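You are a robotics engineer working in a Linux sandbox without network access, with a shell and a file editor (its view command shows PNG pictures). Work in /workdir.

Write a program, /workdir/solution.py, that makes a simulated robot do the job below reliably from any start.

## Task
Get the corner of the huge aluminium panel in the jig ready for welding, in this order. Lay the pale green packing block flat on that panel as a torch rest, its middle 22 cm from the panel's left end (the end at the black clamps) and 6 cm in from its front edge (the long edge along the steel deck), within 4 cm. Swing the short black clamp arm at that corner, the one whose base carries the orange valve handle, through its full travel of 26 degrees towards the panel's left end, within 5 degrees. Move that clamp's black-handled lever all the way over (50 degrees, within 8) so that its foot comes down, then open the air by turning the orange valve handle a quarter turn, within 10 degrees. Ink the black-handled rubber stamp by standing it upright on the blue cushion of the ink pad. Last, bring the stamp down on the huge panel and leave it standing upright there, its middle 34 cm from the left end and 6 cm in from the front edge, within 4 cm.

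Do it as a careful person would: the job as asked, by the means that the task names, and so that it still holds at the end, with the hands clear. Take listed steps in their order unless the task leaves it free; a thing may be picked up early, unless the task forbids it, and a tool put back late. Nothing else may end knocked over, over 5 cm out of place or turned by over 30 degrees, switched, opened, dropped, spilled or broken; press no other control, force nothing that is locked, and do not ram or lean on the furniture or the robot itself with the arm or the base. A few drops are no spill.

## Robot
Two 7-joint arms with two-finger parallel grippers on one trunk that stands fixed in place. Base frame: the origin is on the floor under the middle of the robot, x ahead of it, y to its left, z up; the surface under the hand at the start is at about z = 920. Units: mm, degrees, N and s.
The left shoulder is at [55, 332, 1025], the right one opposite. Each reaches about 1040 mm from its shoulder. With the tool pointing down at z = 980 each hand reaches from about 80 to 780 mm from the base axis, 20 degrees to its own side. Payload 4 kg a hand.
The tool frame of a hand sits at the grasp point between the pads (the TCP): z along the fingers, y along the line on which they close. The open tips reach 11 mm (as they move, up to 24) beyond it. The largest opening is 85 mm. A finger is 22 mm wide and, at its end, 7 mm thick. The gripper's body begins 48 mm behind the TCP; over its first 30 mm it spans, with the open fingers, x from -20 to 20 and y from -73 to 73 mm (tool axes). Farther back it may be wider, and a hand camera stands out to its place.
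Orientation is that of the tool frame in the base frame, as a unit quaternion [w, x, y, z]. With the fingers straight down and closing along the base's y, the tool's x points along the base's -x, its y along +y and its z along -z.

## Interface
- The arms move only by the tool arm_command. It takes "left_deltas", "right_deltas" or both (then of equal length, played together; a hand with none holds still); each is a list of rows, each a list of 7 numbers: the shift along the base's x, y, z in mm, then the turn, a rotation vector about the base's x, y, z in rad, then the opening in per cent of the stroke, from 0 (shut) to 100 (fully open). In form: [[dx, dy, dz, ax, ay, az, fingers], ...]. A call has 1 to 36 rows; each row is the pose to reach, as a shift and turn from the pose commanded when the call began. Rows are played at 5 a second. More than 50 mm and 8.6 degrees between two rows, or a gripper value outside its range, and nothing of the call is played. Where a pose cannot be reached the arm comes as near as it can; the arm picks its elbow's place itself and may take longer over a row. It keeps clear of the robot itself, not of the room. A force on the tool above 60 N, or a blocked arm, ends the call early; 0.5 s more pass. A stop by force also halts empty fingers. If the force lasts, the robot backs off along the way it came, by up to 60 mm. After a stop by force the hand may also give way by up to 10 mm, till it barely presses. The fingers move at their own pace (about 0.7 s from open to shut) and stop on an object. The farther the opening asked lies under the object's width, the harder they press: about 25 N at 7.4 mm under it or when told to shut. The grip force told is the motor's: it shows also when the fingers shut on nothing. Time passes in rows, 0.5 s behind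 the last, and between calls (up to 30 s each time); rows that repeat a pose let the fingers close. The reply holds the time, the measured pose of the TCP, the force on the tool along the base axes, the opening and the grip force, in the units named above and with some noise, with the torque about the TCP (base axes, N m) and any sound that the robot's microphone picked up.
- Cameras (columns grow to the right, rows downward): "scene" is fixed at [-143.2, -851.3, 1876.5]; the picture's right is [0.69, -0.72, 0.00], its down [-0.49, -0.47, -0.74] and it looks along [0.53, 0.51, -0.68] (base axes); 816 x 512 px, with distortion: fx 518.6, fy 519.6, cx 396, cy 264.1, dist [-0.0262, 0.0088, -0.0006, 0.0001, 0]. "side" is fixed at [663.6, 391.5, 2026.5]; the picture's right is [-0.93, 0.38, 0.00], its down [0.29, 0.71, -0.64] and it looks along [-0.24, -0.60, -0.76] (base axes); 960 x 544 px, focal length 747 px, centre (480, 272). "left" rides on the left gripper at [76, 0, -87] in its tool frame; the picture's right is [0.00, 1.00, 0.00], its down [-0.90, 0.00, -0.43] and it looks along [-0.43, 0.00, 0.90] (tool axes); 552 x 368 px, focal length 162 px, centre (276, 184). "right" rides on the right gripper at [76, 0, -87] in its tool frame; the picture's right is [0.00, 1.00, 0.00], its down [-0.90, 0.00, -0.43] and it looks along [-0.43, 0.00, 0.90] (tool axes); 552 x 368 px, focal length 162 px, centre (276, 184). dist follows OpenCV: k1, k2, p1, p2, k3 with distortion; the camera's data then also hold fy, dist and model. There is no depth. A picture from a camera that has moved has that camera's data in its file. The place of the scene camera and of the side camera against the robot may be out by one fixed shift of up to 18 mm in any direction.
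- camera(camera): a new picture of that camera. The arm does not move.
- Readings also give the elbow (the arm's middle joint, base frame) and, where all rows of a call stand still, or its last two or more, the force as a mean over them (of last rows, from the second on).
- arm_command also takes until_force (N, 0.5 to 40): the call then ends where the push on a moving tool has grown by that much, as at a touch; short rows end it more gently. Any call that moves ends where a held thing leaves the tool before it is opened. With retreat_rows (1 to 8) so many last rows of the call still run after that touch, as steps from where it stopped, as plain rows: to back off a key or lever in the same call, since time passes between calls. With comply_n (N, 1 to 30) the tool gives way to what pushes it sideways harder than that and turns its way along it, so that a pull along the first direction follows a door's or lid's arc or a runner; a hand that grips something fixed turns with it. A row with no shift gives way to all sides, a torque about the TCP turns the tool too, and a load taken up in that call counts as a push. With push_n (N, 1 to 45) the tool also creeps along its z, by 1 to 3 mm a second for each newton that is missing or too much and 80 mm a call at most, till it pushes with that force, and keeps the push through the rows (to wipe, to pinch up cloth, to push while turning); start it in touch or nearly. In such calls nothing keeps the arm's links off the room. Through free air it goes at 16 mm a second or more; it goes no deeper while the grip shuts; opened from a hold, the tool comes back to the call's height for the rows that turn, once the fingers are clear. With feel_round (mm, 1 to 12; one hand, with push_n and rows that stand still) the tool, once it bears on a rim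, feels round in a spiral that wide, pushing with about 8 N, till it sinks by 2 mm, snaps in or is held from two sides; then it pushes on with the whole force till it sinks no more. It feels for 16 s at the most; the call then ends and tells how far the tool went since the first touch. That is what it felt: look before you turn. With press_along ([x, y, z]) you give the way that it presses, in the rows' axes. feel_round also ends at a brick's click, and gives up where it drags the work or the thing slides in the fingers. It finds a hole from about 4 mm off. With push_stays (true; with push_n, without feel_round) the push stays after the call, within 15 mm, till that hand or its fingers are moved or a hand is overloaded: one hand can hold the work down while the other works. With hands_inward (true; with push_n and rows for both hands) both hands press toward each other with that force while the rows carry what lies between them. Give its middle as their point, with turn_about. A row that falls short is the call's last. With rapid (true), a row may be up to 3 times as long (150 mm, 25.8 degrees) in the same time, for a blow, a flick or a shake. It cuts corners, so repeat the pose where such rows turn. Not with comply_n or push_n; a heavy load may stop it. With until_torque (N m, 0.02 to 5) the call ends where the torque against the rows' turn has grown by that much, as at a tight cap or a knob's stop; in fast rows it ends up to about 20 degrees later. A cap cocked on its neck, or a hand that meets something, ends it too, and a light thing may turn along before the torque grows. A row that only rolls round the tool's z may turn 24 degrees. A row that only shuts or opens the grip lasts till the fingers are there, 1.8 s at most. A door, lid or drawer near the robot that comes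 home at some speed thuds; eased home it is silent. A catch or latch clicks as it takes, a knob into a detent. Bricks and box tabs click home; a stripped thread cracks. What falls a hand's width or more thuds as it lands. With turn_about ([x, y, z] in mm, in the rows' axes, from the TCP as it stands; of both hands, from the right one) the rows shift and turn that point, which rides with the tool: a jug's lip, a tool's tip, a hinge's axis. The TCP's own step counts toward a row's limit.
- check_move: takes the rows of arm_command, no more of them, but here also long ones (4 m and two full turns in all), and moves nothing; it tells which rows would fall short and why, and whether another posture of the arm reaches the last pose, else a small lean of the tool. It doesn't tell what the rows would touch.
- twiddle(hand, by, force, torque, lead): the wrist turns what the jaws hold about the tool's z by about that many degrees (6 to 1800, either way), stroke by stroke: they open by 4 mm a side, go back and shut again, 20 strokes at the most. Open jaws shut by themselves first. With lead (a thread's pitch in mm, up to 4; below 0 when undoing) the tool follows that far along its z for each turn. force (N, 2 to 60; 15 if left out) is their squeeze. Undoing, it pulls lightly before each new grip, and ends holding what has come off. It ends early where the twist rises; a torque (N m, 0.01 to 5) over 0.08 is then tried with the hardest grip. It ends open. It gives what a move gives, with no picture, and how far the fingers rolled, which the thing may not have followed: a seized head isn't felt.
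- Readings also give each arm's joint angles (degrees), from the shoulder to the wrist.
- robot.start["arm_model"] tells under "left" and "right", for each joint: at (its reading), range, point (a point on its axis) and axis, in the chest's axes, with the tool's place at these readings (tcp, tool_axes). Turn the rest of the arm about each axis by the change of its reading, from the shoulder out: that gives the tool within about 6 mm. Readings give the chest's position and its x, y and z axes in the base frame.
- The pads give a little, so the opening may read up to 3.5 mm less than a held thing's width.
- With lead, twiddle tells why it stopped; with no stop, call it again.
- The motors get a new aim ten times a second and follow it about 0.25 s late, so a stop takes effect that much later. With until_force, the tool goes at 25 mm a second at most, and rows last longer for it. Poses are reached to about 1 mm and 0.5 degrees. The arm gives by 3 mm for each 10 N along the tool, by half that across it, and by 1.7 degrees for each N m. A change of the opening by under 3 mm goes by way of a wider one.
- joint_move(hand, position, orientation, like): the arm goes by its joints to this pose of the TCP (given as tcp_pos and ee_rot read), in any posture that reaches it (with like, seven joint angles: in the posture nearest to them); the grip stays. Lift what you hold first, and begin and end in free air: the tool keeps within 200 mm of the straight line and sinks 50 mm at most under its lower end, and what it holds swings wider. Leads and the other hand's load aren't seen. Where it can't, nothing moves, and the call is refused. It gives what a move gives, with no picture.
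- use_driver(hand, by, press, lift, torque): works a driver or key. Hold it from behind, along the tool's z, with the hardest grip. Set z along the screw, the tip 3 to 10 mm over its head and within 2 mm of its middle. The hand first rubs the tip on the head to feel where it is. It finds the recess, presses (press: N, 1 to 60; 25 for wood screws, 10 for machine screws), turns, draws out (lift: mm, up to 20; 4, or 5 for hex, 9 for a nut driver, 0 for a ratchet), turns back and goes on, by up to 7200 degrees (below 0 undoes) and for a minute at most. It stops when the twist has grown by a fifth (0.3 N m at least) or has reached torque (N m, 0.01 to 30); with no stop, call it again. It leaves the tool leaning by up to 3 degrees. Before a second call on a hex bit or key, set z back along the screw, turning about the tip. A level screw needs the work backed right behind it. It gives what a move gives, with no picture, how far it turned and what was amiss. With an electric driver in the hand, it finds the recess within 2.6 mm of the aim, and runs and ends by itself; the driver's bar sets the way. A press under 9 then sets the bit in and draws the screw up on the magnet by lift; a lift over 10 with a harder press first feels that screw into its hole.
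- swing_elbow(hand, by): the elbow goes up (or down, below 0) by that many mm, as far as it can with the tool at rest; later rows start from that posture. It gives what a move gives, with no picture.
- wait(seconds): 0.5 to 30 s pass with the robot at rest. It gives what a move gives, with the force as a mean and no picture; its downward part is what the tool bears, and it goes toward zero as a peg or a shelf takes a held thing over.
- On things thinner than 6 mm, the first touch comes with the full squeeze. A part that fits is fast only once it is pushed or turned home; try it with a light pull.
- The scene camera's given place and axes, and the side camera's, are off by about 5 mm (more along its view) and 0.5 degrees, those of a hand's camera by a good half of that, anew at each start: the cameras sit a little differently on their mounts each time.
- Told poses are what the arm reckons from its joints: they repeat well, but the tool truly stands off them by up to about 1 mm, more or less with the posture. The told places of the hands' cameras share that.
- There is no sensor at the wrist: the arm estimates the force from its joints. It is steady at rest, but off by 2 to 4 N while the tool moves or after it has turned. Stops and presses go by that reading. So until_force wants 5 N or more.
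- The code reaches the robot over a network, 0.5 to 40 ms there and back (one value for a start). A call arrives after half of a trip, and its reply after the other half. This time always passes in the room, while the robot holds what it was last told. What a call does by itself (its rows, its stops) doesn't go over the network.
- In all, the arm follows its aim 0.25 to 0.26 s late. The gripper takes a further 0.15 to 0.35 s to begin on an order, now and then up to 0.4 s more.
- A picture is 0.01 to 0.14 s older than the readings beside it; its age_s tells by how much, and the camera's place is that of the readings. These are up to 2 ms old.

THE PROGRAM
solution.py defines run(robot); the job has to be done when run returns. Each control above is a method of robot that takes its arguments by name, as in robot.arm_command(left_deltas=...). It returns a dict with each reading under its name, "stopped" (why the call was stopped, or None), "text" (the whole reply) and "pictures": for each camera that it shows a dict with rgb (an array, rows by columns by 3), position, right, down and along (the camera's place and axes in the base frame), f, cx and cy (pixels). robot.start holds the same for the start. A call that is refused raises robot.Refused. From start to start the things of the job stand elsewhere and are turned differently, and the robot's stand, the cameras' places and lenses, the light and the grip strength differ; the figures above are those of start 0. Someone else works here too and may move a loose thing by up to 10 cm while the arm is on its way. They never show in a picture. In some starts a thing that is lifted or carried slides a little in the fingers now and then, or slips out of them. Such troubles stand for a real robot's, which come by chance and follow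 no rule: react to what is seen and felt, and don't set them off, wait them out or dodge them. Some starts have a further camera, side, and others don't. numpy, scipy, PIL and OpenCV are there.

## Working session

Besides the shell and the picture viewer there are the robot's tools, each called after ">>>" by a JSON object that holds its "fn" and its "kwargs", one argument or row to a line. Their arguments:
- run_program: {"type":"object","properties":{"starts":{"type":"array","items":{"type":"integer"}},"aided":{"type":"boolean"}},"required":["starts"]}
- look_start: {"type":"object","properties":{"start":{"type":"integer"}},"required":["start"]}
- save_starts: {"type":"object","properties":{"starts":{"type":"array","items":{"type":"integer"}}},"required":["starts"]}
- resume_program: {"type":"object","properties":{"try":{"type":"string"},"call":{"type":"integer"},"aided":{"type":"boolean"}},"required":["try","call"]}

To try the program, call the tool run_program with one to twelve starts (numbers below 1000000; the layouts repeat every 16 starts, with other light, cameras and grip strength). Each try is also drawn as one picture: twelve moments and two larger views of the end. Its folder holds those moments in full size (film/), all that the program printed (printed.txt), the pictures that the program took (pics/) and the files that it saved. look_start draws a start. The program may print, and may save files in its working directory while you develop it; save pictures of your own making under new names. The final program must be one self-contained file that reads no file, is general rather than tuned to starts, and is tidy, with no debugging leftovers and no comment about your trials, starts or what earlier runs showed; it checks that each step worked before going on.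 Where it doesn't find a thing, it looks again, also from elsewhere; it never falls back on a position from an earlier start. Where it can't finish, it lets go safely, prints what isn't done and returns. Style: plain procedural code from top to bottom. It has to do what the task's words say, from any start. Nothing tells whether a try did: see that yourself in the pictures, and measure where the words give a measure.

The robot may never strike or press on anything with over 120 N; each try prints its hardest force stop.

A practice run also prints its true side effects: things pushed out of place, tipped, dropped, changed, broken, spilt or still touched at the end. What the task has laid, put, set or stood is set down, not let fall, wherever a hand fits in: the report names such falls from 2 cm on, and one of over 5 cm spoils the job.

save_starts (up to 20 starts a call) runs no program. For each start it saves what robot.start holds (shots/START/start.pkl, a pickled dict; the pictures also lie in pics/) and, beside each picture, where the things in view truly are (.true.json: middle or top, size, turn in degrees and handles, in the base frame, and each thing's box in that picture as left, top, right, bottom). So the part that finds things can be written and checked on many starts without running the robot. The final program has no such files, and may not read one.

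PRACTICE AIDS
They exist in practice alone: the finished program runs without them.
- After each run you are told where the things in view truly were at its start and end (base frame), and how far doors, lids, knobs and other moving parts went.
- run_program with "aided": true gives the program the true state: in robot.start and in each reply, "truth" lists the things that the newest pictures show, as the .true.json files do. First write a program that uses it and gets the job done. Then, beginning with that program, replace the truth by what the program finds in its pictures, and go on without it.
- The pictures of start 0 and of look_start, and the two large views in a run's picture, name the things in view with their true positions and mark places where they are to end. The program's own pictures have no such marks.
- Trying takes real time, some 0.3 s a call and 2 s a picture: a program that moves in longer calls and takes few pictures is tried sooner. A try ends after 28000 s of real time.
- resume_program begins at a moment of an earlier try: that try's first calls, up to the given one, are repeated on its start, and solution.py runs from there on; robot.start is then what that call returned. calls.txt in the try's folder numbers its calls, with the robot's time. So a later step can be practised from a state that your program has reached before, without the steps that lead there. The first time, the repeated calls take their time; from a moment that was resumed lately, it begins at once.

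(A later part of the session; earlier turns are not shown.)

View /workdir/dev/m1.png

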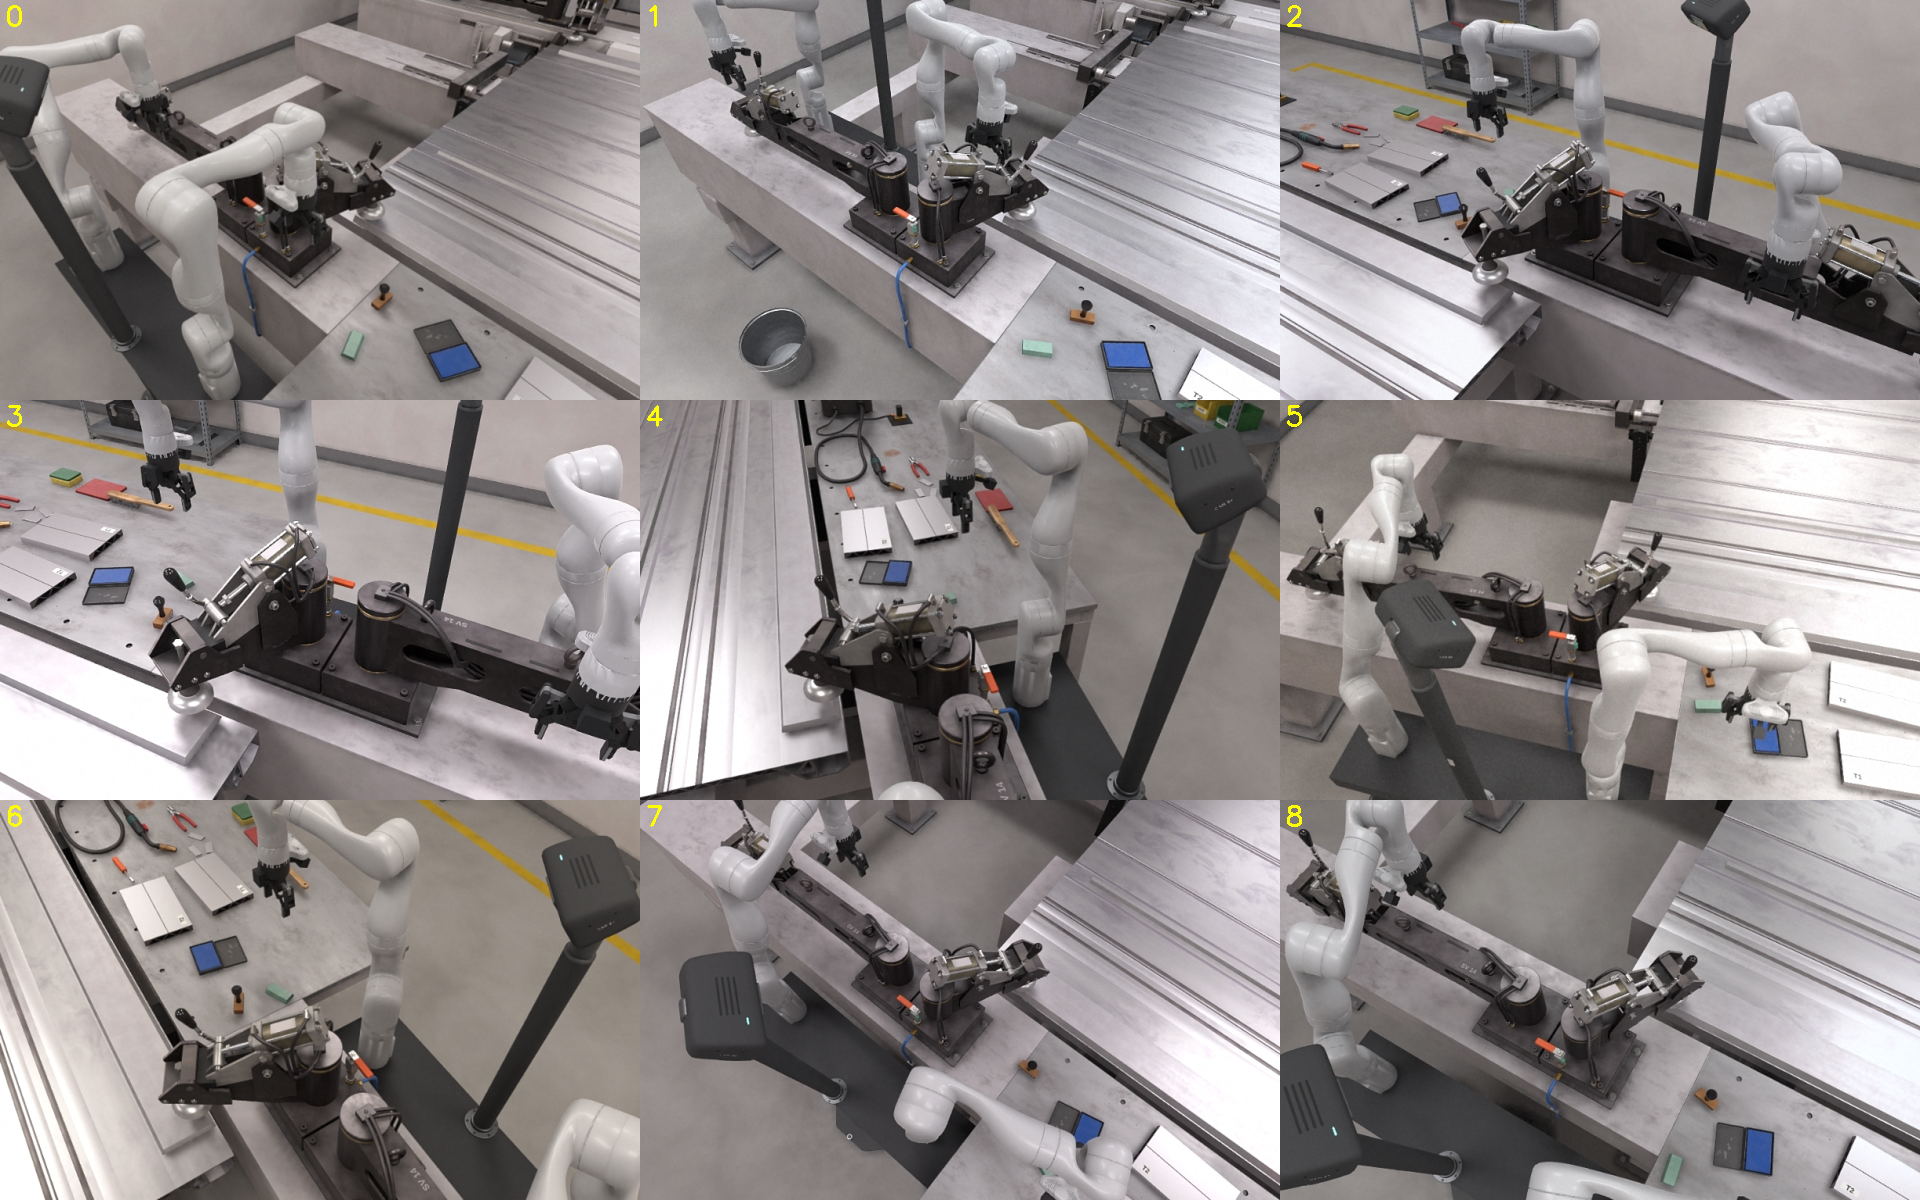

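```bash
cd /workdir && cat > dev/summ2.py <<'E'
import pickle,json,sys,glob,numpy as np
ss=[int(a) for a in sys.argv[1:]] or range(16)
for s in ss:
    d=pickle.load(open(f'shots/{s}/start.pkl','rb'))
    t={}
    for f in glob.glob(f'shots/{s}/pics/*.true.json'):
        t.update({x['name']:x for x in json.load(open(f))['things']})
    P=np.array(t['front short clamp arm']['pivot'][:2]); yaw=t['large aluminium panel']['yaw']+90
    c,sn=np.cos(np.radians(yaw)),np.sin(np.radians(yaw)); R=np.array([[c,-sn],[sn,c]])
    def loc(n):
        x=t[n]; p=np.array(x.get('centre',x.get('top'))[:2]); return [int(v) for v in np.round(R.T@(p-P))],int(x['yaw']-yaw), 'top' if 'top' in x else '', x['size']
    print(s,len(d['pictures']),'piv',t['front short clamp arm']['pivot'],yaw,'R',np.round(d['right_tcp_pos']),'L',np.round(d['left_tcp_pos']),d['chest position'][2],'\n     blk',loc('packing block'),'st',loc('rubber stamp'),'pad',loc('ink pad'))
    print('     ',d['right_joint angles'],d['left_joint angles'],d['right_ee_rot'],d['left_ee_rot'])
E
python3 dev/summ2.py
```

```text
0 4 piv [439.0, -200.0, 1086.0] 0.0 R [ 373. -335. 1129.] L [ 373.  336. 1129.] 1024.8 
     blk ([-126, -369], -161, '', [72.0, 40.0, 16.0]) st ([31, -344], 176, '', [62.0, 28.0, 75.0]) pad ([6, -576], -31, 'top', [96.0, 58.0])
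      [80.8, -7.4, 74.2, 93.0, 7.1, 89.1, 173.2] [-68.5, 28.3, -104.4, 89.9, 27.6, 96.9, 145.8] [0.0, -0.001, 1.0, 0.001] [0.0, 0.0, 1.0, 0.0]
1 4 piv [411.0, 650.0, 1086.0] 180.0 R [ 374. -334. 1130.] L [ 173.  654. 1130.] 1024.8 
     blk ([-94, -391], -241, '', [72.0, 40.0, 16.0]) st ([53, -442], -247, '', [62.0, 28.0, 75.0]) pad ([18, -575], -234, 'top', [96.0, 58.0])
      [-109.6, -22.0, -76.3, 89.8, -21.5, 95.2, -147.5] [-52.2, 3.4, 20.4, 87.8, -1.2, 89.0, -107.4] [0.001, -0.002, 1.0, 0.0] [0.001, 0.0, 1.0, 0.001]
2 4 piv [339.0, -200.0, 1086.0] 0.0 R [ 169. -662. 1130.] L [ 499.  336. 1130.] 1024.8 
     blk ([-129, -373], -146, '', [72.0, 40.0, 16.0]) st ([57, -396], -29, '', [62.0, 28.0, 75.0]) pad ([34, -534], -127, '', [110.0, 144.0, 16.0])
      [-58.7, 4.6, 14.7, 86.4, -1.1, 89.1, -106.6] [41.0, 26.8, 71.8, 72.0, -25.6, 98.1, -155.0] [0.0, 0.0, 1.0, 0.0] [0.001, 0.0, 1.0, 0.0]
3 4 piv [339.0, -200.0, 1086.0] 0.0 R [ 169. -663. 1129.] L [ 499.  335. 1130.] 1024.7 
     blk ([-113, -431], 73, '', [72.0, 40.0, 16.0]) st ([34, -379], -168, '', [62.0, 28.0, 75.0]) pad ([-11, -594], -61, '', [110.0, 144.0, 16.0])
      [-54.6, 4.6, 19.4, 86.6, -1.5, 89.1, -105.9] [35.6, 22.6, 58.4, 72.0, -19.2, 95.4, -161.1] [0.0, -0.001, 1.0, 0.0] [0.001, 0.0, 1.0, 0.0]
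4 4 piv [339.0, -150.0, 1086.0] 0.0 R [ 166. -654. 1130.] L [ 499.  336. 1130.] 1024.9 
     blk ([-99, -424], 8, '', [72.0, 40.0, 16.0]) st ([33, -382], -176, '', [62.0, 28.0, 75.0]) pad ([34, -598], -111, '', [110.0, 144.0, 16.0])
      [-95.5, 4.8, -25.9, 86.7, 2.0, 89.0, -110.2] [-38.6, 30.9, -70.8, 69.0, 29.4, 98.6, 155.5] [0.001, 0.0, 1.0, 0.0] [0.0, 0.0, 1.0, 0.0]
5 4 piv [389.0, -200.0, 1086.0] 0.0 R [ 164. -656. 1129.] L [ 499.  335. 1130.] 1024.9 
     blk ([-84, -375], -77, '', [72.0, 40.0, 16.0]) st ([10, -366], -159, '', [62.0, 28.0, 75.0]) pad ([-133, -571], -171, '', [110.0, 144.0, 16.0])
      [-96.9, 4.9, -26.9, 86.6, 2.2, 88.9, -110.0] [34.4, 22.0, 56.0, 71.9, -18.1, 95.0, -162.1] [0.0, 0.0, 1.0, 0.0] [0.0, 0.0, 1.0, 0.0]
6 4 piv [339.0, -200.0, 1086.0] 0.0 R [ 170. -662. 1130.] L [ 499.  334. 1130.] 1024.8 
     blk ([-98, -345], 113, '', [72.0, 40.0, 16.0]) st ([13, -371], 60, '', [62.0, 28.0, 75.0]) pad ([-21, -565], 80, '', [110.0, 144.0, 16.0])
      [-44.2, 4.6, 30.9, 86.8, -2.4, 89.2, -104.9] [33.0, 21.4, 53.2, 71.7, -17.1, 94.8, -163.2] [0.0, -0.001, 1.0, 0.0] [0.0, 0.001, 1.0, 0.0]
7 4 piv [339.0, -150.0, 1086.0] 0.0 R [ 178. -657. 1130.] L [ 499.  336. 1129.] 1024.8 
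     blk ([-152, -512], -111, '', [72.0, 40.0, 16.0]) st ([41, -322], -90, '', [62.0, 28.0, 75.0]) pad ([-18, -526], 12, '', [110.0, 144.0, 16.0])
      [-54.0, 4.1, 18.3, 87.0, -1.5, 88.8, -108.0] [21.8, 18.4, 34.2, 71.4, -10.2, 93.1, -169.6] [0.003, 0.003, 1.0, -0.002] [0.0, 0.0, 1.0, 0.0]
8 4 piv [389.0, -200.0, 1086.0] 0.0 R [ 164. -656. 1130.] L [ 498.  335. 1130.] 1024.7 
     blk ([-157, -345], 7, '', [72.0, 40.0, 16.0]) st ([47, -345], 77, '', [62.0, 28.0, 75.0]) pad ([-22, -480], 19, '', [110.0, 144.0, 16.0])
      [-96.8, 4.9, -26.8, 86.6, 2.2, 89.0, -110.0] [36.7, 23.1, 60.8, 72.0, -20.2, 95.8, -160.3] [0.0, 0.0, 1.0, 0.0] [0.001, -0.001, 1.0, 0.0]
9 4 piv [339.0, -200.0, 1086.0] 0.0 R [ 170. -663. 1130.] L [ 499.  335. 1130.] 1024.7 
     blk ([-130, -381], -176, '', [72.0, 40.0, 16.0]) st ([39, -396], 0, '', [62.0, 28.0, 75.0]) pad ([-30, -542], -55, '', [110.0, 144.0, 16.0])
      [-58.7, 4.6, 14.7, 86.4, -1.1, 89.1, -106.6] [41.0, 26.8, 71.8, 72.1, -25.7, 98.1, -155.0] [0.0, 0.0, 1.0, -0.001] [0.0, 0.001, 1.0, -0.001]
10 4 piv [339.0, -150.0, 1086.0] 0.0 R [ 374. -336. 1130.] L [ 498.  336. 1130.] 1024.9 
     blk ([-133, -349], -146, '', [72.0, 40.0, 16.0]) st ([46, -433], -86, '', [62.0, 28.0, 75.0]) pad ([-164, -546], -91, 'top', [96.0, 58.0])
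      [-107.8, -18.1, -79.8, 89.8, -17.9, 93.3, -152.6] [36.0, 22.8, 59.4, 71.9, -19.6, 95.7, -160.7] [0.001, 0.001, 1.0, 0.0] [0.0, 0.0, 1.0, 0.0]
11 4 piv [439.0, -200.0, 1086.0] 0.0 R [ 164. -655. 1130.] L [ 374.  335. 1129.] 1024.8 
     blk ([-78, -448], -167, '', [72.0, 40.0, 16.0]) st ([25, -399], 10, '', [62.0, 28.0, 75.0]) pad ([-104, -585], -59, '', [110.0, 144.0, 16.0])
      [-95.6, 4.8, -25.5, 86.7, 2.0, 88.9, -110.0] [-109.3, -21.3, -76.9, 89.9, -20.8, 94.8, -148.5] [0.0, 0.001, 1.0, 0.0] [0.001, 0.0, 1.0, 0.0]
12 4 piv [339.0, -200.0, 1086.0] 0.0 R [ 168. -663. 1130.] L [ 499.  335. 1129.] 1024.8 
     blk ([-155, -391], 76, '', [72.0, 40.0, 16.0]) st ([13, -344], -168, '', [62.0, 28.0, 75.0]) pad ([-108, -577], -168, '', [110.0, 144.0, 16.0])
      [-54.7, 4.5, 19.4, 86.6, -1.5, 89.1, -105.9] [35.6, 22.5, 58.4, 72.0, -19.1, 95.4, -161.1] [0.0, 0.0, 1.0, 0.0] [0.0, 0.0, 1.0, 0.0]
13 4 piv [339.0, -200.0, 1086.0] 0.0 R [ 170. -663. 1130.] L [ 499.  336. 1130.] 1024.8 
     blk ([-100, -401], -115, '', [72.0, 40.0, 16.0]) st ([-1, -351], 48, '', [62.0, 28.0, 75.0]) pad ([-122, -553], 124, '', [110.0, 144.0, 16.0])
      [-33.9, 5.0, 42.6, 87.1, -3.4, 89.3, -103.5] [-35.3, 26.6, -59.6, 69.1, 22.8, 96.1, 161.2] [0.0, 0.0, 1.0, 0.0] [0.0, 0.001, 1.0, -0.001]
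14 4 piv [439.0, -200.0, 1086.0] 0.0 R [ 164. -655. 1130.] L [ 374.  335. 1130.] 1024.8 
     blk ([-149, -538], 144, '', [72.0, 40.0, 16.0]) st ([47, -387], -27, '', [62.0, 28.0, 75.0]) pad ([44, -542], -133, '', [110.0, 144.0, 16.0])
      [-96.4, 4.9, -26.3, 86.6, 2.1, 89.0, -109.9] [-106.8, -15.2, -82.8, 89.6, -15.1, 92.1, -156.5] [0.0, 0.0, 1.0, 0.0] [0.002, -0.001, 1.0, 0.0]
15 4 piv [339.0, -200.0, 1086.0] 0.0 R [ 170. -663. 1130.] L [ 499.  335. 1130.] 1024.6 
     blk ([-114, -349], -129, '', [72.0, 40.0, 16.0]) st ([38, -351], 125, '', [62.0, 28.0, 75.0]) pad ([-164, -532], 116, '', [110.0, 144.0, 16.0])
      [-56.0, 4.6, 17.8, 86.5, -1.4, 89.1, -106.3] [38.0, 24.0, 63.7, 72.0, -21.5, 96.3, -158.9] [0.0, 0.0, 1.0, -0.001] [0.001, 0.0, 1.0, 0.0]
```

View /workdir/dev/m2.png

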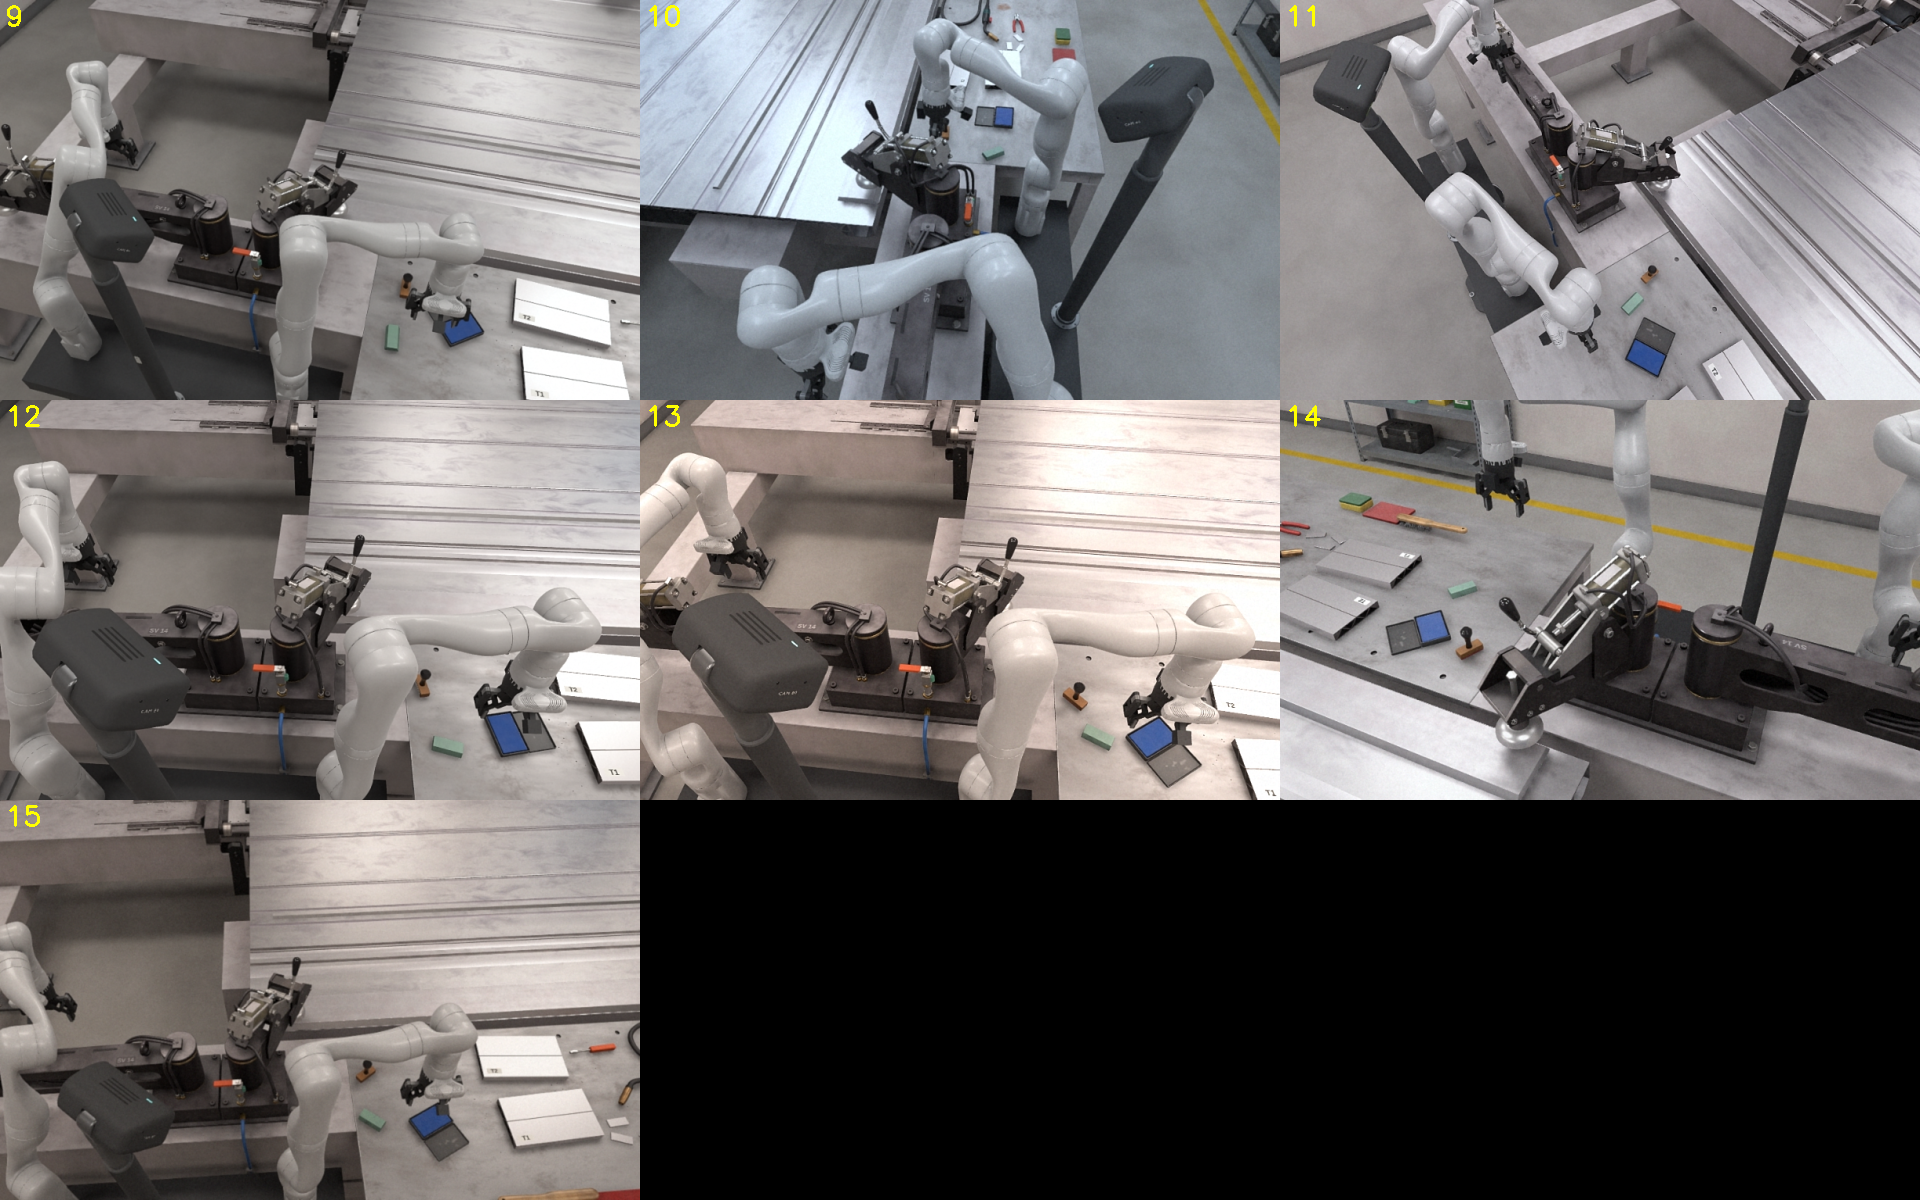

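>>> {"fn": "save_starts", "kwargs": {
  "starts": [16,17,18,19,20,21,22,23,24,25,26,27,28,29,30,31,33,49,65,81]
}}

```text
shots/16: start.pkl, pics/000_scene.true.json, pics/000_right.true.json, pics/000_left.true.json, pics/000_side.true.json
shots/17: start.pkl, pics/000_scene.true.json, pics/000_right.true.json, pics/000_left.true.json, pics/000_side.true.json
shots/18: start.pkl, pics/000_scene.true.json, pics/000_right.true.json, pics/000_left.true.json, pics/000_side.true.json
shots/19: start.pkl, pics/000_scene.true.json, pics/000_right.true.json, pics/000_left.true.json, pics/000_side.true.json
shots/20: start.pkl, pics/000_scene.true.json, pics/000_right.true.json, pics/000_left.true.json, pics/000_side.true.json
shots/21: start.pkl, pics/000_scene.true.json, pics/000_right.true.json, pics/000_left.true.json, pics/000_side.true.json
shots/22: start.pkl, pics/000_scene.true.json, pics/000_right.true.json, pics/000_left.true.json, pics/000_side.true.json
shots/23: start.pkl, pics/000_scene.true.json, pics/000_right.true.json, pics/000_left.true.json, pics/000_side.true.json
shots/24: start.pkl, pics/000_scene.true.json, pics/000_right.true.json, pics/000_left.true.json, pics/000_side.true.json
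shots/25: start.pkl, pics/000_scene.true.json, pics/000_right.true.json, pics/000_left.true.json, pics/000_side.true.json
shots/26: start.pkl, pics/000_scene.true.json, pics/000_right.true.json, pics/000_left.true.json, pics/000_side.true.json
shots/27: start.pkl, pics/000_scene.true.json, pics/000_right.true.json, pics/000_left.true.json, pics/000_side.true.json
shots/28: start.pkl, pics/000_scene.true.json, pics/000_right.true.json, pics/000_left.true.json, pics/000_side.true.json
shots/29: start.pkl, pics/000_scene.true.json, pics/000_right.true.json, pics/000_left.true.json, pics/000_side.true.json
shots/30: start.pkl, pics/000_scene.true.json, pics/000_right.true.json, pics/000_left.true.json, pics/000_side.true.json
shots/31: start.pkl, pics/000_scene.true.json, pics/000_right.true.json, pics/000_left.true.json, pics/000_side.true.json
shots/33: start.pkl, pics/000_scene.true.json, pics/000_right.true.json, pics/000_left.true.json, pics/000_side.true.json
shots/49: start.pkl, pics/000_scene.true.json, pics/000_right.true.json, pics/000_left.true.json, pics/000_side.true.json
shots/65: start.pkl, pics/000_scene.true.json, pics/000_right.true.json, pics/000_left.true.json, pics/000_side.true.json
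shots/81: start.pkl, pics/000_scene.true.json, pics/000_right.true.json, pics/000_left.true.json, pics/000_side.true.json
```

>>> {"fn": "look_start", "kwargs": {
  "start": 1
}}

```text
clock: 0.0
left_tcp_pos: [172.7, 653.5, 1129.6]
left_ee_rot: [0.001, 0.0, 1.0, 0.001]
left_wrist_force: [0.0, 0.0, 0.0]
left_ft_torque: [0.0, 0.0, 0.0]
left_finger_gap: 85.1
left_gripper_force: 0.0
left_joint angles: [-52.2, 3.4, 20.4, 87.8, -1.2, 89.0, -107.4]
left_elbow: [72.1, 355.1, 1445.0]
right_tcp_pos: [373.8, -334.5, 1129.5]
right_ee_rot: [0.001, -0.002, 1.0, 0.0]
right_wrist_force: [0.0, 0.0, 0.0]
right_ft_torque: [0.0, 0.0, 0.0]
right_finger_gap: 85.1
right_gripper_force: 0.1
right_joint angles: [-109.6, -22.0, -76.3, 89.8, -21.5, 95.2, -147.5]
right_elbow: [104.9, -173.0, 1413.1]
chest position: [0.0, 0.1, 1024.8]
chest axes: [[1.0, 0.0, 0.0], [0.0, 1.0, 0.0], [0.0, 0.0, 1.0]]
pictures: runs/003_start1/pics/000_scene.png, runs/003_start1/pics/000_right.png, runs/003_start1/pics/000_left.png, runs/003_start1/pics/000_side.png
```

```bash
cd /workdir && python3 dev/summ2.py 16 17 18 19 20 21 22 23 24 25 26 27 28 29 30 31 33 49 65 81 | grep -v '^      \['
```

```text
16 4 piv [439.0, -200.0, 1086.0] 0.0 R [ 164. -656. 1130.] L [ 374.  335. 1129.] 1024.9 
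     blk ([-126, -369], -161, '', [72.0, 40.0, 16.0]) st ([31, -344], 176, '', [62.0, 28.0, 75.0]) pad ([25, -545], -31, '', [110.0, 144.0, 16.0])
17 4 piv [411.0, 650.0, 1086.0] 180.0 R [ 374. -335. 1130.] L [ 172.  662. 1230.] 1024.8 
     blk ([-94, -391], -241, '', [72.0, 40.0, 16.0]) st ([53, -442], -247, '', [62.0, 28.0, 75.0]) pad ([18, -575], -234, 'top', [96.0, 58.0])
18 4 piv [339.0, -200.0, 1086.0] 0.0 R [ 169. -662. 1130.] L [ 499.  335. 1130.] 1024.7 
     blk ([-129, -373], -146, '', [72.0, 40.0, 16.0]) st ([57, -396], -29, '', [62.0, 28.0, 75.0]) pad ([34, -534], -127, '', [110.0, 144.0, 16.0])
19 4 piv [339.0, -200.0, 1086.0] 0.0 R [ 170. -663. 1130.] L [ 499.  336. 1130.] 1024.6 
     blk ([-113, -431], 73, '', [72.0, 40.0, 16.0]) st ([34, -379], -168, '', [62.0, 28.0, 75.0]) pad ([-11, -594], -61, '', [110.0, 144.0, 16.0])
20 4 piv [339.0, -150.0, 1086.0] 0.0 R [ 166. -655. 1129.] L [ 500.  335. 1130.] 1025.0 
     blk ([-99, -424], 8, '', [72.0, 40.0, 16.0]) st ([33, -382], -176, '', [62.0, 28.0, 75.0]) pad ([34, -598], -111, '', [110.0, 144.0, 16.0])
21 4 piv [389.0, -200.0, 1086.0] 0.0 R [ 164. -656. 1129.] L [ 499.  335. 1129.] 1024.7 
     blk ([-84, -375], -77, '', [72.0, 40.0, 16.0]) st ([10, -366], -159, '', [62.0, 28.0, 75.0]) pad ([-133, -571], -171, '', [110.0, 144.0, 16.0])
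22 4 piv [339.0, -200.0, 1086.0] 0.0 R [ 170. -663. 1130.] L [ 500.  335. 1130.] 1025.0 
     blk ([-98, -345], 113, '', [72.0, 40.0, 16.0]) st ([13, -371], 60, '', [62.0, 28.0, 75.0]) pad ([-21, -565], 80, '', [110.0, 144.0, 16.0])
23 4 piv [339.0, -150.0, 1086.0] 0.0 R [ 168. -654. 1129.] L [ 498.  335. 1130.] 1024.8 
     blk ([-152, -512], -111, '', [72.0, 40.0, 16.0]) st ([41, -322], -90, '', [62.0, 28.0, 75.0]) pad ([-18, -526], 12, '', [110.0, 144.0, 16.0])
24 4 piv [389.0, -200.0, 1086.0] 0.0 R [ 164. -656. 1129.] L [ 499.  335. 1129.] 1024.8 
     blk ([-157, -345], 7, '', [72.0, 40.0, 16.0]) st ([47, -345], 77, '', [62.0, 28.0, 75.0]) pad ([-22, -480], 19, '', [110.0, 144.0, 16.0])
25 4 piv [339.0, -200.0, 1086.0] 0.0 R [ 170. -663. 1130.] L [ 499.  335. 1130.] 1024.8 
     blk ([-130, -381], -176, '', [72.0, 40.0, 16.0]) st ([39, -396], 0, '', [62.0, 28.0, 75.0]) pad ([-30, -542], -55, '', [110.0, 144.0, 16.0])
26 4 piv [339.0, -150.0, 1086.0] 0.0 R [ 373. -335. 1129.] L [ 499.  335. 1130.] 1024.9 
     blk ([-133, -349], -146, '', [72.0, 40.0, 16.0]) st ([46, -433], -86, '', [62.0, 28.0, 75.0]) pad ([-164, -546], -91, 'top', [96.0, 58.0])
27 4 piv [439.0, -200.0, 1086.0] 0.0 R [ 164. -655. 1129.] L [ 374.  336. 1129.] 1024.8 
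     blk ([-78, -448], -167, '', [72.0, 40.0, 16.0]) st ([25, -399], 10, '', [62.0, 28.0, 75.0]) pad ([-104, -585], -59, '', [110.0, 144.0, 16.0])
28 4 piv [339.0, -200.0, 1086.0] 0.0 R [ 170. -662. 1130.] L [ 499.  336. 1130.] 1024.6 
     blk ([-155, -391], 76, '', [72.0, 40.0, 16.0]) st ([13, -344], -168, '', [62.0, 28.0, 75.0]) pad ([-108, -577], -168, '', [110.0, 144.0, 16.0])
29 4 piv [339.0, -200.0, 1086.0] 0.0 R [ 168. -662. 1129.] L [ 499.  335. 1130.] 1024.8 
     blk ([-100, -401], -115, '', [72.0, 40.0, 16.0]) st ([-1, -351], 48, '', [62.0, 28.0, 75.0]) pad ([-122, -553], 124, '', [110.0, 144.0, 16.0])
30 4 piv [439.0, -200.0, 1086.0] 0.0 R [ 164. -655. 1130.] L [ 373.  335. 1129.] 1024.7 
     blk ([-149, -538], 144, '', [72.0, 40.0, 16.0]) st ([47, -387], -27, '', [62.0, 28.0, 75.0]) pad ([44, -542], -133, '', [110.0, 144.0, 16.0])
31 4 piv [339.0, -200.0, 1086.0] 0.0 R [ 169. -664. 1129.] L [ 499.  335. 1129.] 1024.9 
     blk ([-114, -349], -129, '', [72.0, 40.0, 16.0]) st ([38, -351], 125, '', [62.0, 28.0, 75.0]) pad ([-164, -532], 116, '', [110.0, 144.0, 16.0])
33 4 piv [411.0, 650.0, 1086.0] 180.0 R [ 374. -335. 1129.] L [ 173.  654. 1130.] 1024.8 
     blk ([-94, -391], -241, '', [72.0, 40.0, 16.0]) st ([53, -442], -247, '', [62.0, 28.0, 75.0]) pad ([18, -575], -234, 'top', [96.0, 58.0])
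49 4 piv [411.0, 650.0, 1086.0] 180.0 R [ 374. -335. 1130.] L [ 171.  662. 1229.] 1024.9 
     blk ([-94, -391], -241, '', [72.0, 40.0, 16.0]) st ([53, -442], -247, '', [62.0, 28.0, 75.0]) pad ([18, -575], -234, 'top', [96.0, 58.0])
65 4 piv [411.0, 650.0, 1086.0] 180.0 R [ 374. -336. 1130.] L [ 172.  662. 1230.] 1024.7 
     blk ([-94, -391], -241, '', [72.0, 40.0, 16.0]) st ([53, -442], -247, '', [62.0, 28.0, 75.0]) pad ([18, -575], -234, 'top', [96.0, 58.0])
81 4 piv [411.0, 650.0, 1086.0] 180.0 R [ 374. -335. 1129.] L [ 171.  662. 1230.] 1024.8 
     blk ([-94, -391], -241, '', [72.0, 40.0, 16.0]) st ([53, -442], -247, '', [62.0, 28.0, 75.0]) pad ([18, -575], -234, 'top', [96.0, 58.0])
```

View /workdir/runs/003_start1/pics/000_scene.png

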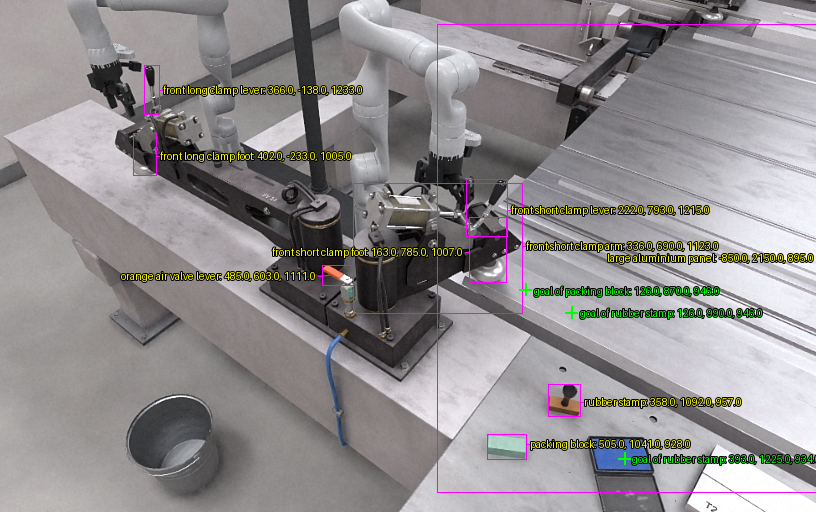

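View /workdir/runs/003_start1/pics/000_side.png

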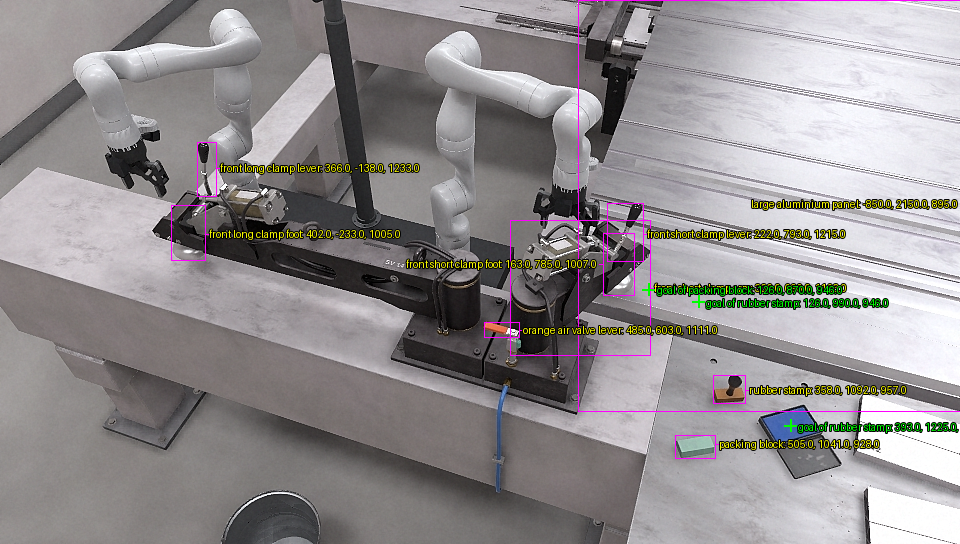

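View /workdir/runs/003_start1/pics/000_left.png

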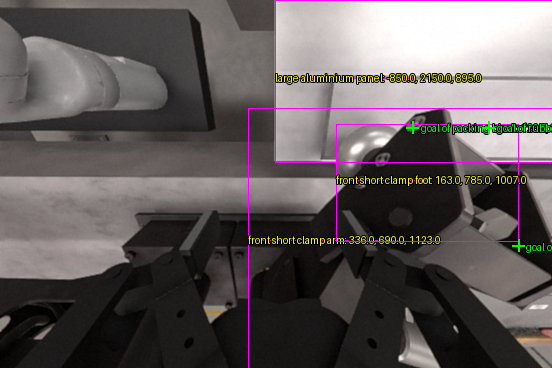

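```bash
cd /workdir && cat > dev/lib.py <<'E'
import pickle,json,glob,numpy as np,cv2,os
def load(s):
    d=pickle.load(open(f'/workdir/shots/{s}/start.pkl','rb'))
    t={}
    for f in glob.glob(f'/workdir/shots/{s}/pics/*.true.json'):
        t.update({x['name']:x for x in json.load(open(f))['things']})
    return d,t
def jigT(t):
    P=np.array(t['front short clamp arm']['pivot'][:2]+[0]); yaw=np.radians(t['large aluminium panel']['yaw']+90)
    c,s=np.cos(yaw),np.sin(yaw)
    return np.array([[c,-s,0],[s,c,0],[0,0,1]]),P
def proj(c,X):
    X=np.atleast_2d(np.asarray(X,float))-c['position']
    z=X@np.array(c['along']); x=X@np.array(c['right'])/z; y=X@np.array(c['down'])/z
    if c.get('dist') is not None:
        k1,k2,p1,p2,k3=c['dist']; r=x*x+y*y; g=1+k1*r+k2*r*r+k3*r**3
        x,y=x*g+2*p1*x*y+p2*(r+2*x*x),y*g+p1*(r+2*y*y)+2*p2*x*y
    return np.stack([c['cx']+c['f']*x,c['cy']+c.get('fy',c['f'])*y],-1),z
def tojig(c,R,P):
    c=dict(c)
    c['position']=R.T@(np.array(c['position'])-P)
    for k in('right','down','along'): c[k]=R.T@np.array(c[k])
    return c
def allshots():
    return sorted(int(x) for x in os.listdir('/workdir/shots'))
def grid(ims,n):
    ims=list(ims)
    while len(ims)%n: ims.append(ims[0]*0)
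    return np.vstack([np.hstack(ims[i:i+n]) for i in range(0,len(ims),n)])
def virt(c,target,half,size=600,gamma=0.7):
    "virtual pinhole view centred on target, +-half mm"
    a=np.array(target,float)-c['position']; d=np.linalg.norm(a); a/=d
    r=np.cross(a,[0,0,1.]); 
    if np.linalg.norm(r)<0.15: r=np.cross(a,[1.,0,0])
    r/=np.linalg.norm(r); dn=np.cross(a,r)
    f=size/2*d/half
    u,v=np.meshgrid(np.arange(size)+.5-size/2,np.arange(size)+.5-size/2)
    X=c['position']+(a+u[...,None]/f*r+v[...,None]/f*dn).reshape(-1,3)*d
    p,_=proj(c,X); p=(p-0.5).reshape(size,size,2).astype(np.float32)
    im=cv2.remap(c['rgb'],p[...,0],p[...,1],cv2.INTER_CUBIC)
    im=(255*(im/255.)**gamma).astype(np.uint8)
    return dict(position=c['position'],right=r,down=dn,along=a,f=f,cx=size/2,cy=size/2,rgb=im)
E
cat > dev/crops.py <<'E'
import sys; sys.path.insert(0,'/workdir/dev')
from lib import *
L=[]
for s in allshots():
    d,t=load(s); R,P=jigT(t)
    for k in('scene','side'):
        if k in d['pictures']:
            c=tojig(d['pictures'][k],R,P); v=c['position']-[120,-60,1150]; D=np.linalg.norm(v)
            L.append((round(np.degrees(np.arctan2(v[1],v[0]))),round(np.degrees(np.arcsin(v[2]/D))),round(D/c['f'],2),s,k))
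for l in sorted(L): print(l,end='; ')
E
python3 dev/crops.py
```

```text
(-179, 48, np.float64(1.95), 12, 'scene'); (-178, 48, np.float64(1.93), 18, 'scene'); (-177, 47, np.float64(1.92), 13, 'scene'); (-177, 52, np.float64(2.21), 15, 'scene'); (-176, 51, np.float64(1.99), 28, 'scene'); (-176, 51, np.float64(2.02), 31, 'scene'); (-171, 47, np.float64(2.17), 1, 'side'); (-171, 48, np.float64(2.21), 5, 'scene'); (-170, 47, np.float64(2.19), 33, 'scene'); (-169, 51, np.float64(1.76), 6, 'side'); (-166, 47, np.float64(2.23), 9, 'scene'); (-161, 66, np.float64(1.86), 8, 'scene'); (-154, 63, np.float64(1.95), 16, 'scene'); (-151, 63, np.float64(2.21), 7, 'scene'); (-150, 42, np.float64(2.28), 17, 'scene'); (-148, 41, np.float64(2.15), 1, 'scene'); (-147, 43, np.float64(2.27), 65, 'scene'); (-141, 40, np.float64(2.05), 33, 'side'); (-140, 38, np.float64(2.26), 0, 'scene'); (-140, 48, np.float64(2.26), 49, 'scene'); (-137, 34, np.float64(2.49), 8, 'side'); (-132, 37, np.float64(2.32), 3, 'side'); (-132, 37, np.float64(2.34), 81, 'scene'); (-129, 37, np.float64(2.67), 26, 'scene'); (-129, 52, np.float64(2.62), 11, 'scene'); (-128, 41, np.float64(2.35), 14, 'side'); (-124, 57, np.float64(2.06), 65, 'side'); (-113, 39, np.float64(2.43), 10, 'side'); (-112, 78, np.float64(2.89), 20, 'scene'); (-99, 48, np.float64(2.51), 22, 'scene'); (-95, 47, np.float64(2.09), 24, 'side'); (-95, 49, np.float64(2.48), 25, 'scene'); (-93, 36, np.float64(2.16), 30, 'side'); (-85, 45, np.float64(1.99), 5, 'side'); (-82, 40, np.float64(2.23), 20, 'side'); (-79, 40, np.float64(2.01), 29, 'side'); (-79, 46, np.float64(2.28), 23, 'scene'); (-78, 43, np.float64(2.17), 16, 'side'); (-78, 55, np.float64(1.95), 21, 'side'); (-50, 38, np.float64(1.72), 19, 'side'); (11, 59, np.float64(1.84), 15, 'side'); (15,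 61, np.float64(1.38), 31, 'side'); (16, 49, np.float64(1.33), 26, 'side'); (21, 47, np.float64(1.39), 27, 'side'); (22, 38, np.float64(1.98), 29, 'scene'); (23, 43, np.float64(1.44), 14, 'scene'); (24, 51, np.float64(1.8), 7, 'side'); (26, 39, np.float64(1.57), 19, 'scene'); (35, 41, np.float64(1.52), 3, 'scene'); (36, 38, np.float64(1.46), 30, 'scene'); (37, 34, np.float64(1.99), 2, 'scene'); (37, 48, np.float64(1.35), 4, 'side'); (38, 35, np.float64(1.35), 28, 'side'); (60, 54, np.float64(1.43), 12, 'side'); (61, 53, np.float64(1.43), 13, 'side'); (70, 57, np.float64(1.59), 6, 'scene'); (72, 52, np.float64(1.45), 9, 'side'); (73, 53, np.float64(2.1), 21, 'scene'); (73, 54, np.float64(1.61), 27, 'scene'); (77, 49, np.float64(1.46), 22, 'side'); (81, 48, np.float64(1.46), 25, 'side'); (81, 53, np.float64(1.47), 0, 'side'); (84, 43, np.float64(1.93), 2, 'side'); (84, 52, np.float64(1.6), 24, 'scene'); (87, 45, np.float64(1.55), 4, 'scene'); (93, 56, np.float64(1.5), 11, 'side'); (95, 46, np.float64(1.43), 23, 'side'); (106, 46, np.float64(2.16), 10, 'scene'); (106, 50, np.float64(1.5), 18, 'side'); (160, 45, np.float64(2.07), 17, 'side'); (168, 54, np.float64(1.98), 49, 'side'); (175, 50, np.float64(1.95), 81, 'side'); 
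```

```bash
cd /workdir && cat > dev/crops.py <<'E'
import sys; sys.path.insert(0,'/workdir/dev')
from lib import *
ims=[]
for s,k in [(28,'side'),(25,'side'),(31,'side'),(19,'side'),(30,'side'),(6,'side')]:
    d,t=load(s); R,P=jigT(t); c=tojig(d['pictures'][k],R,P)
    v=virt(c,[110,-60,1100],270,640); ims.append(v['rgb'][...,::-1])
cv2.imwrite('dev/c.png',grid(ims,3))
E
python3 dev/crops.py
```

```text
(no output)
```

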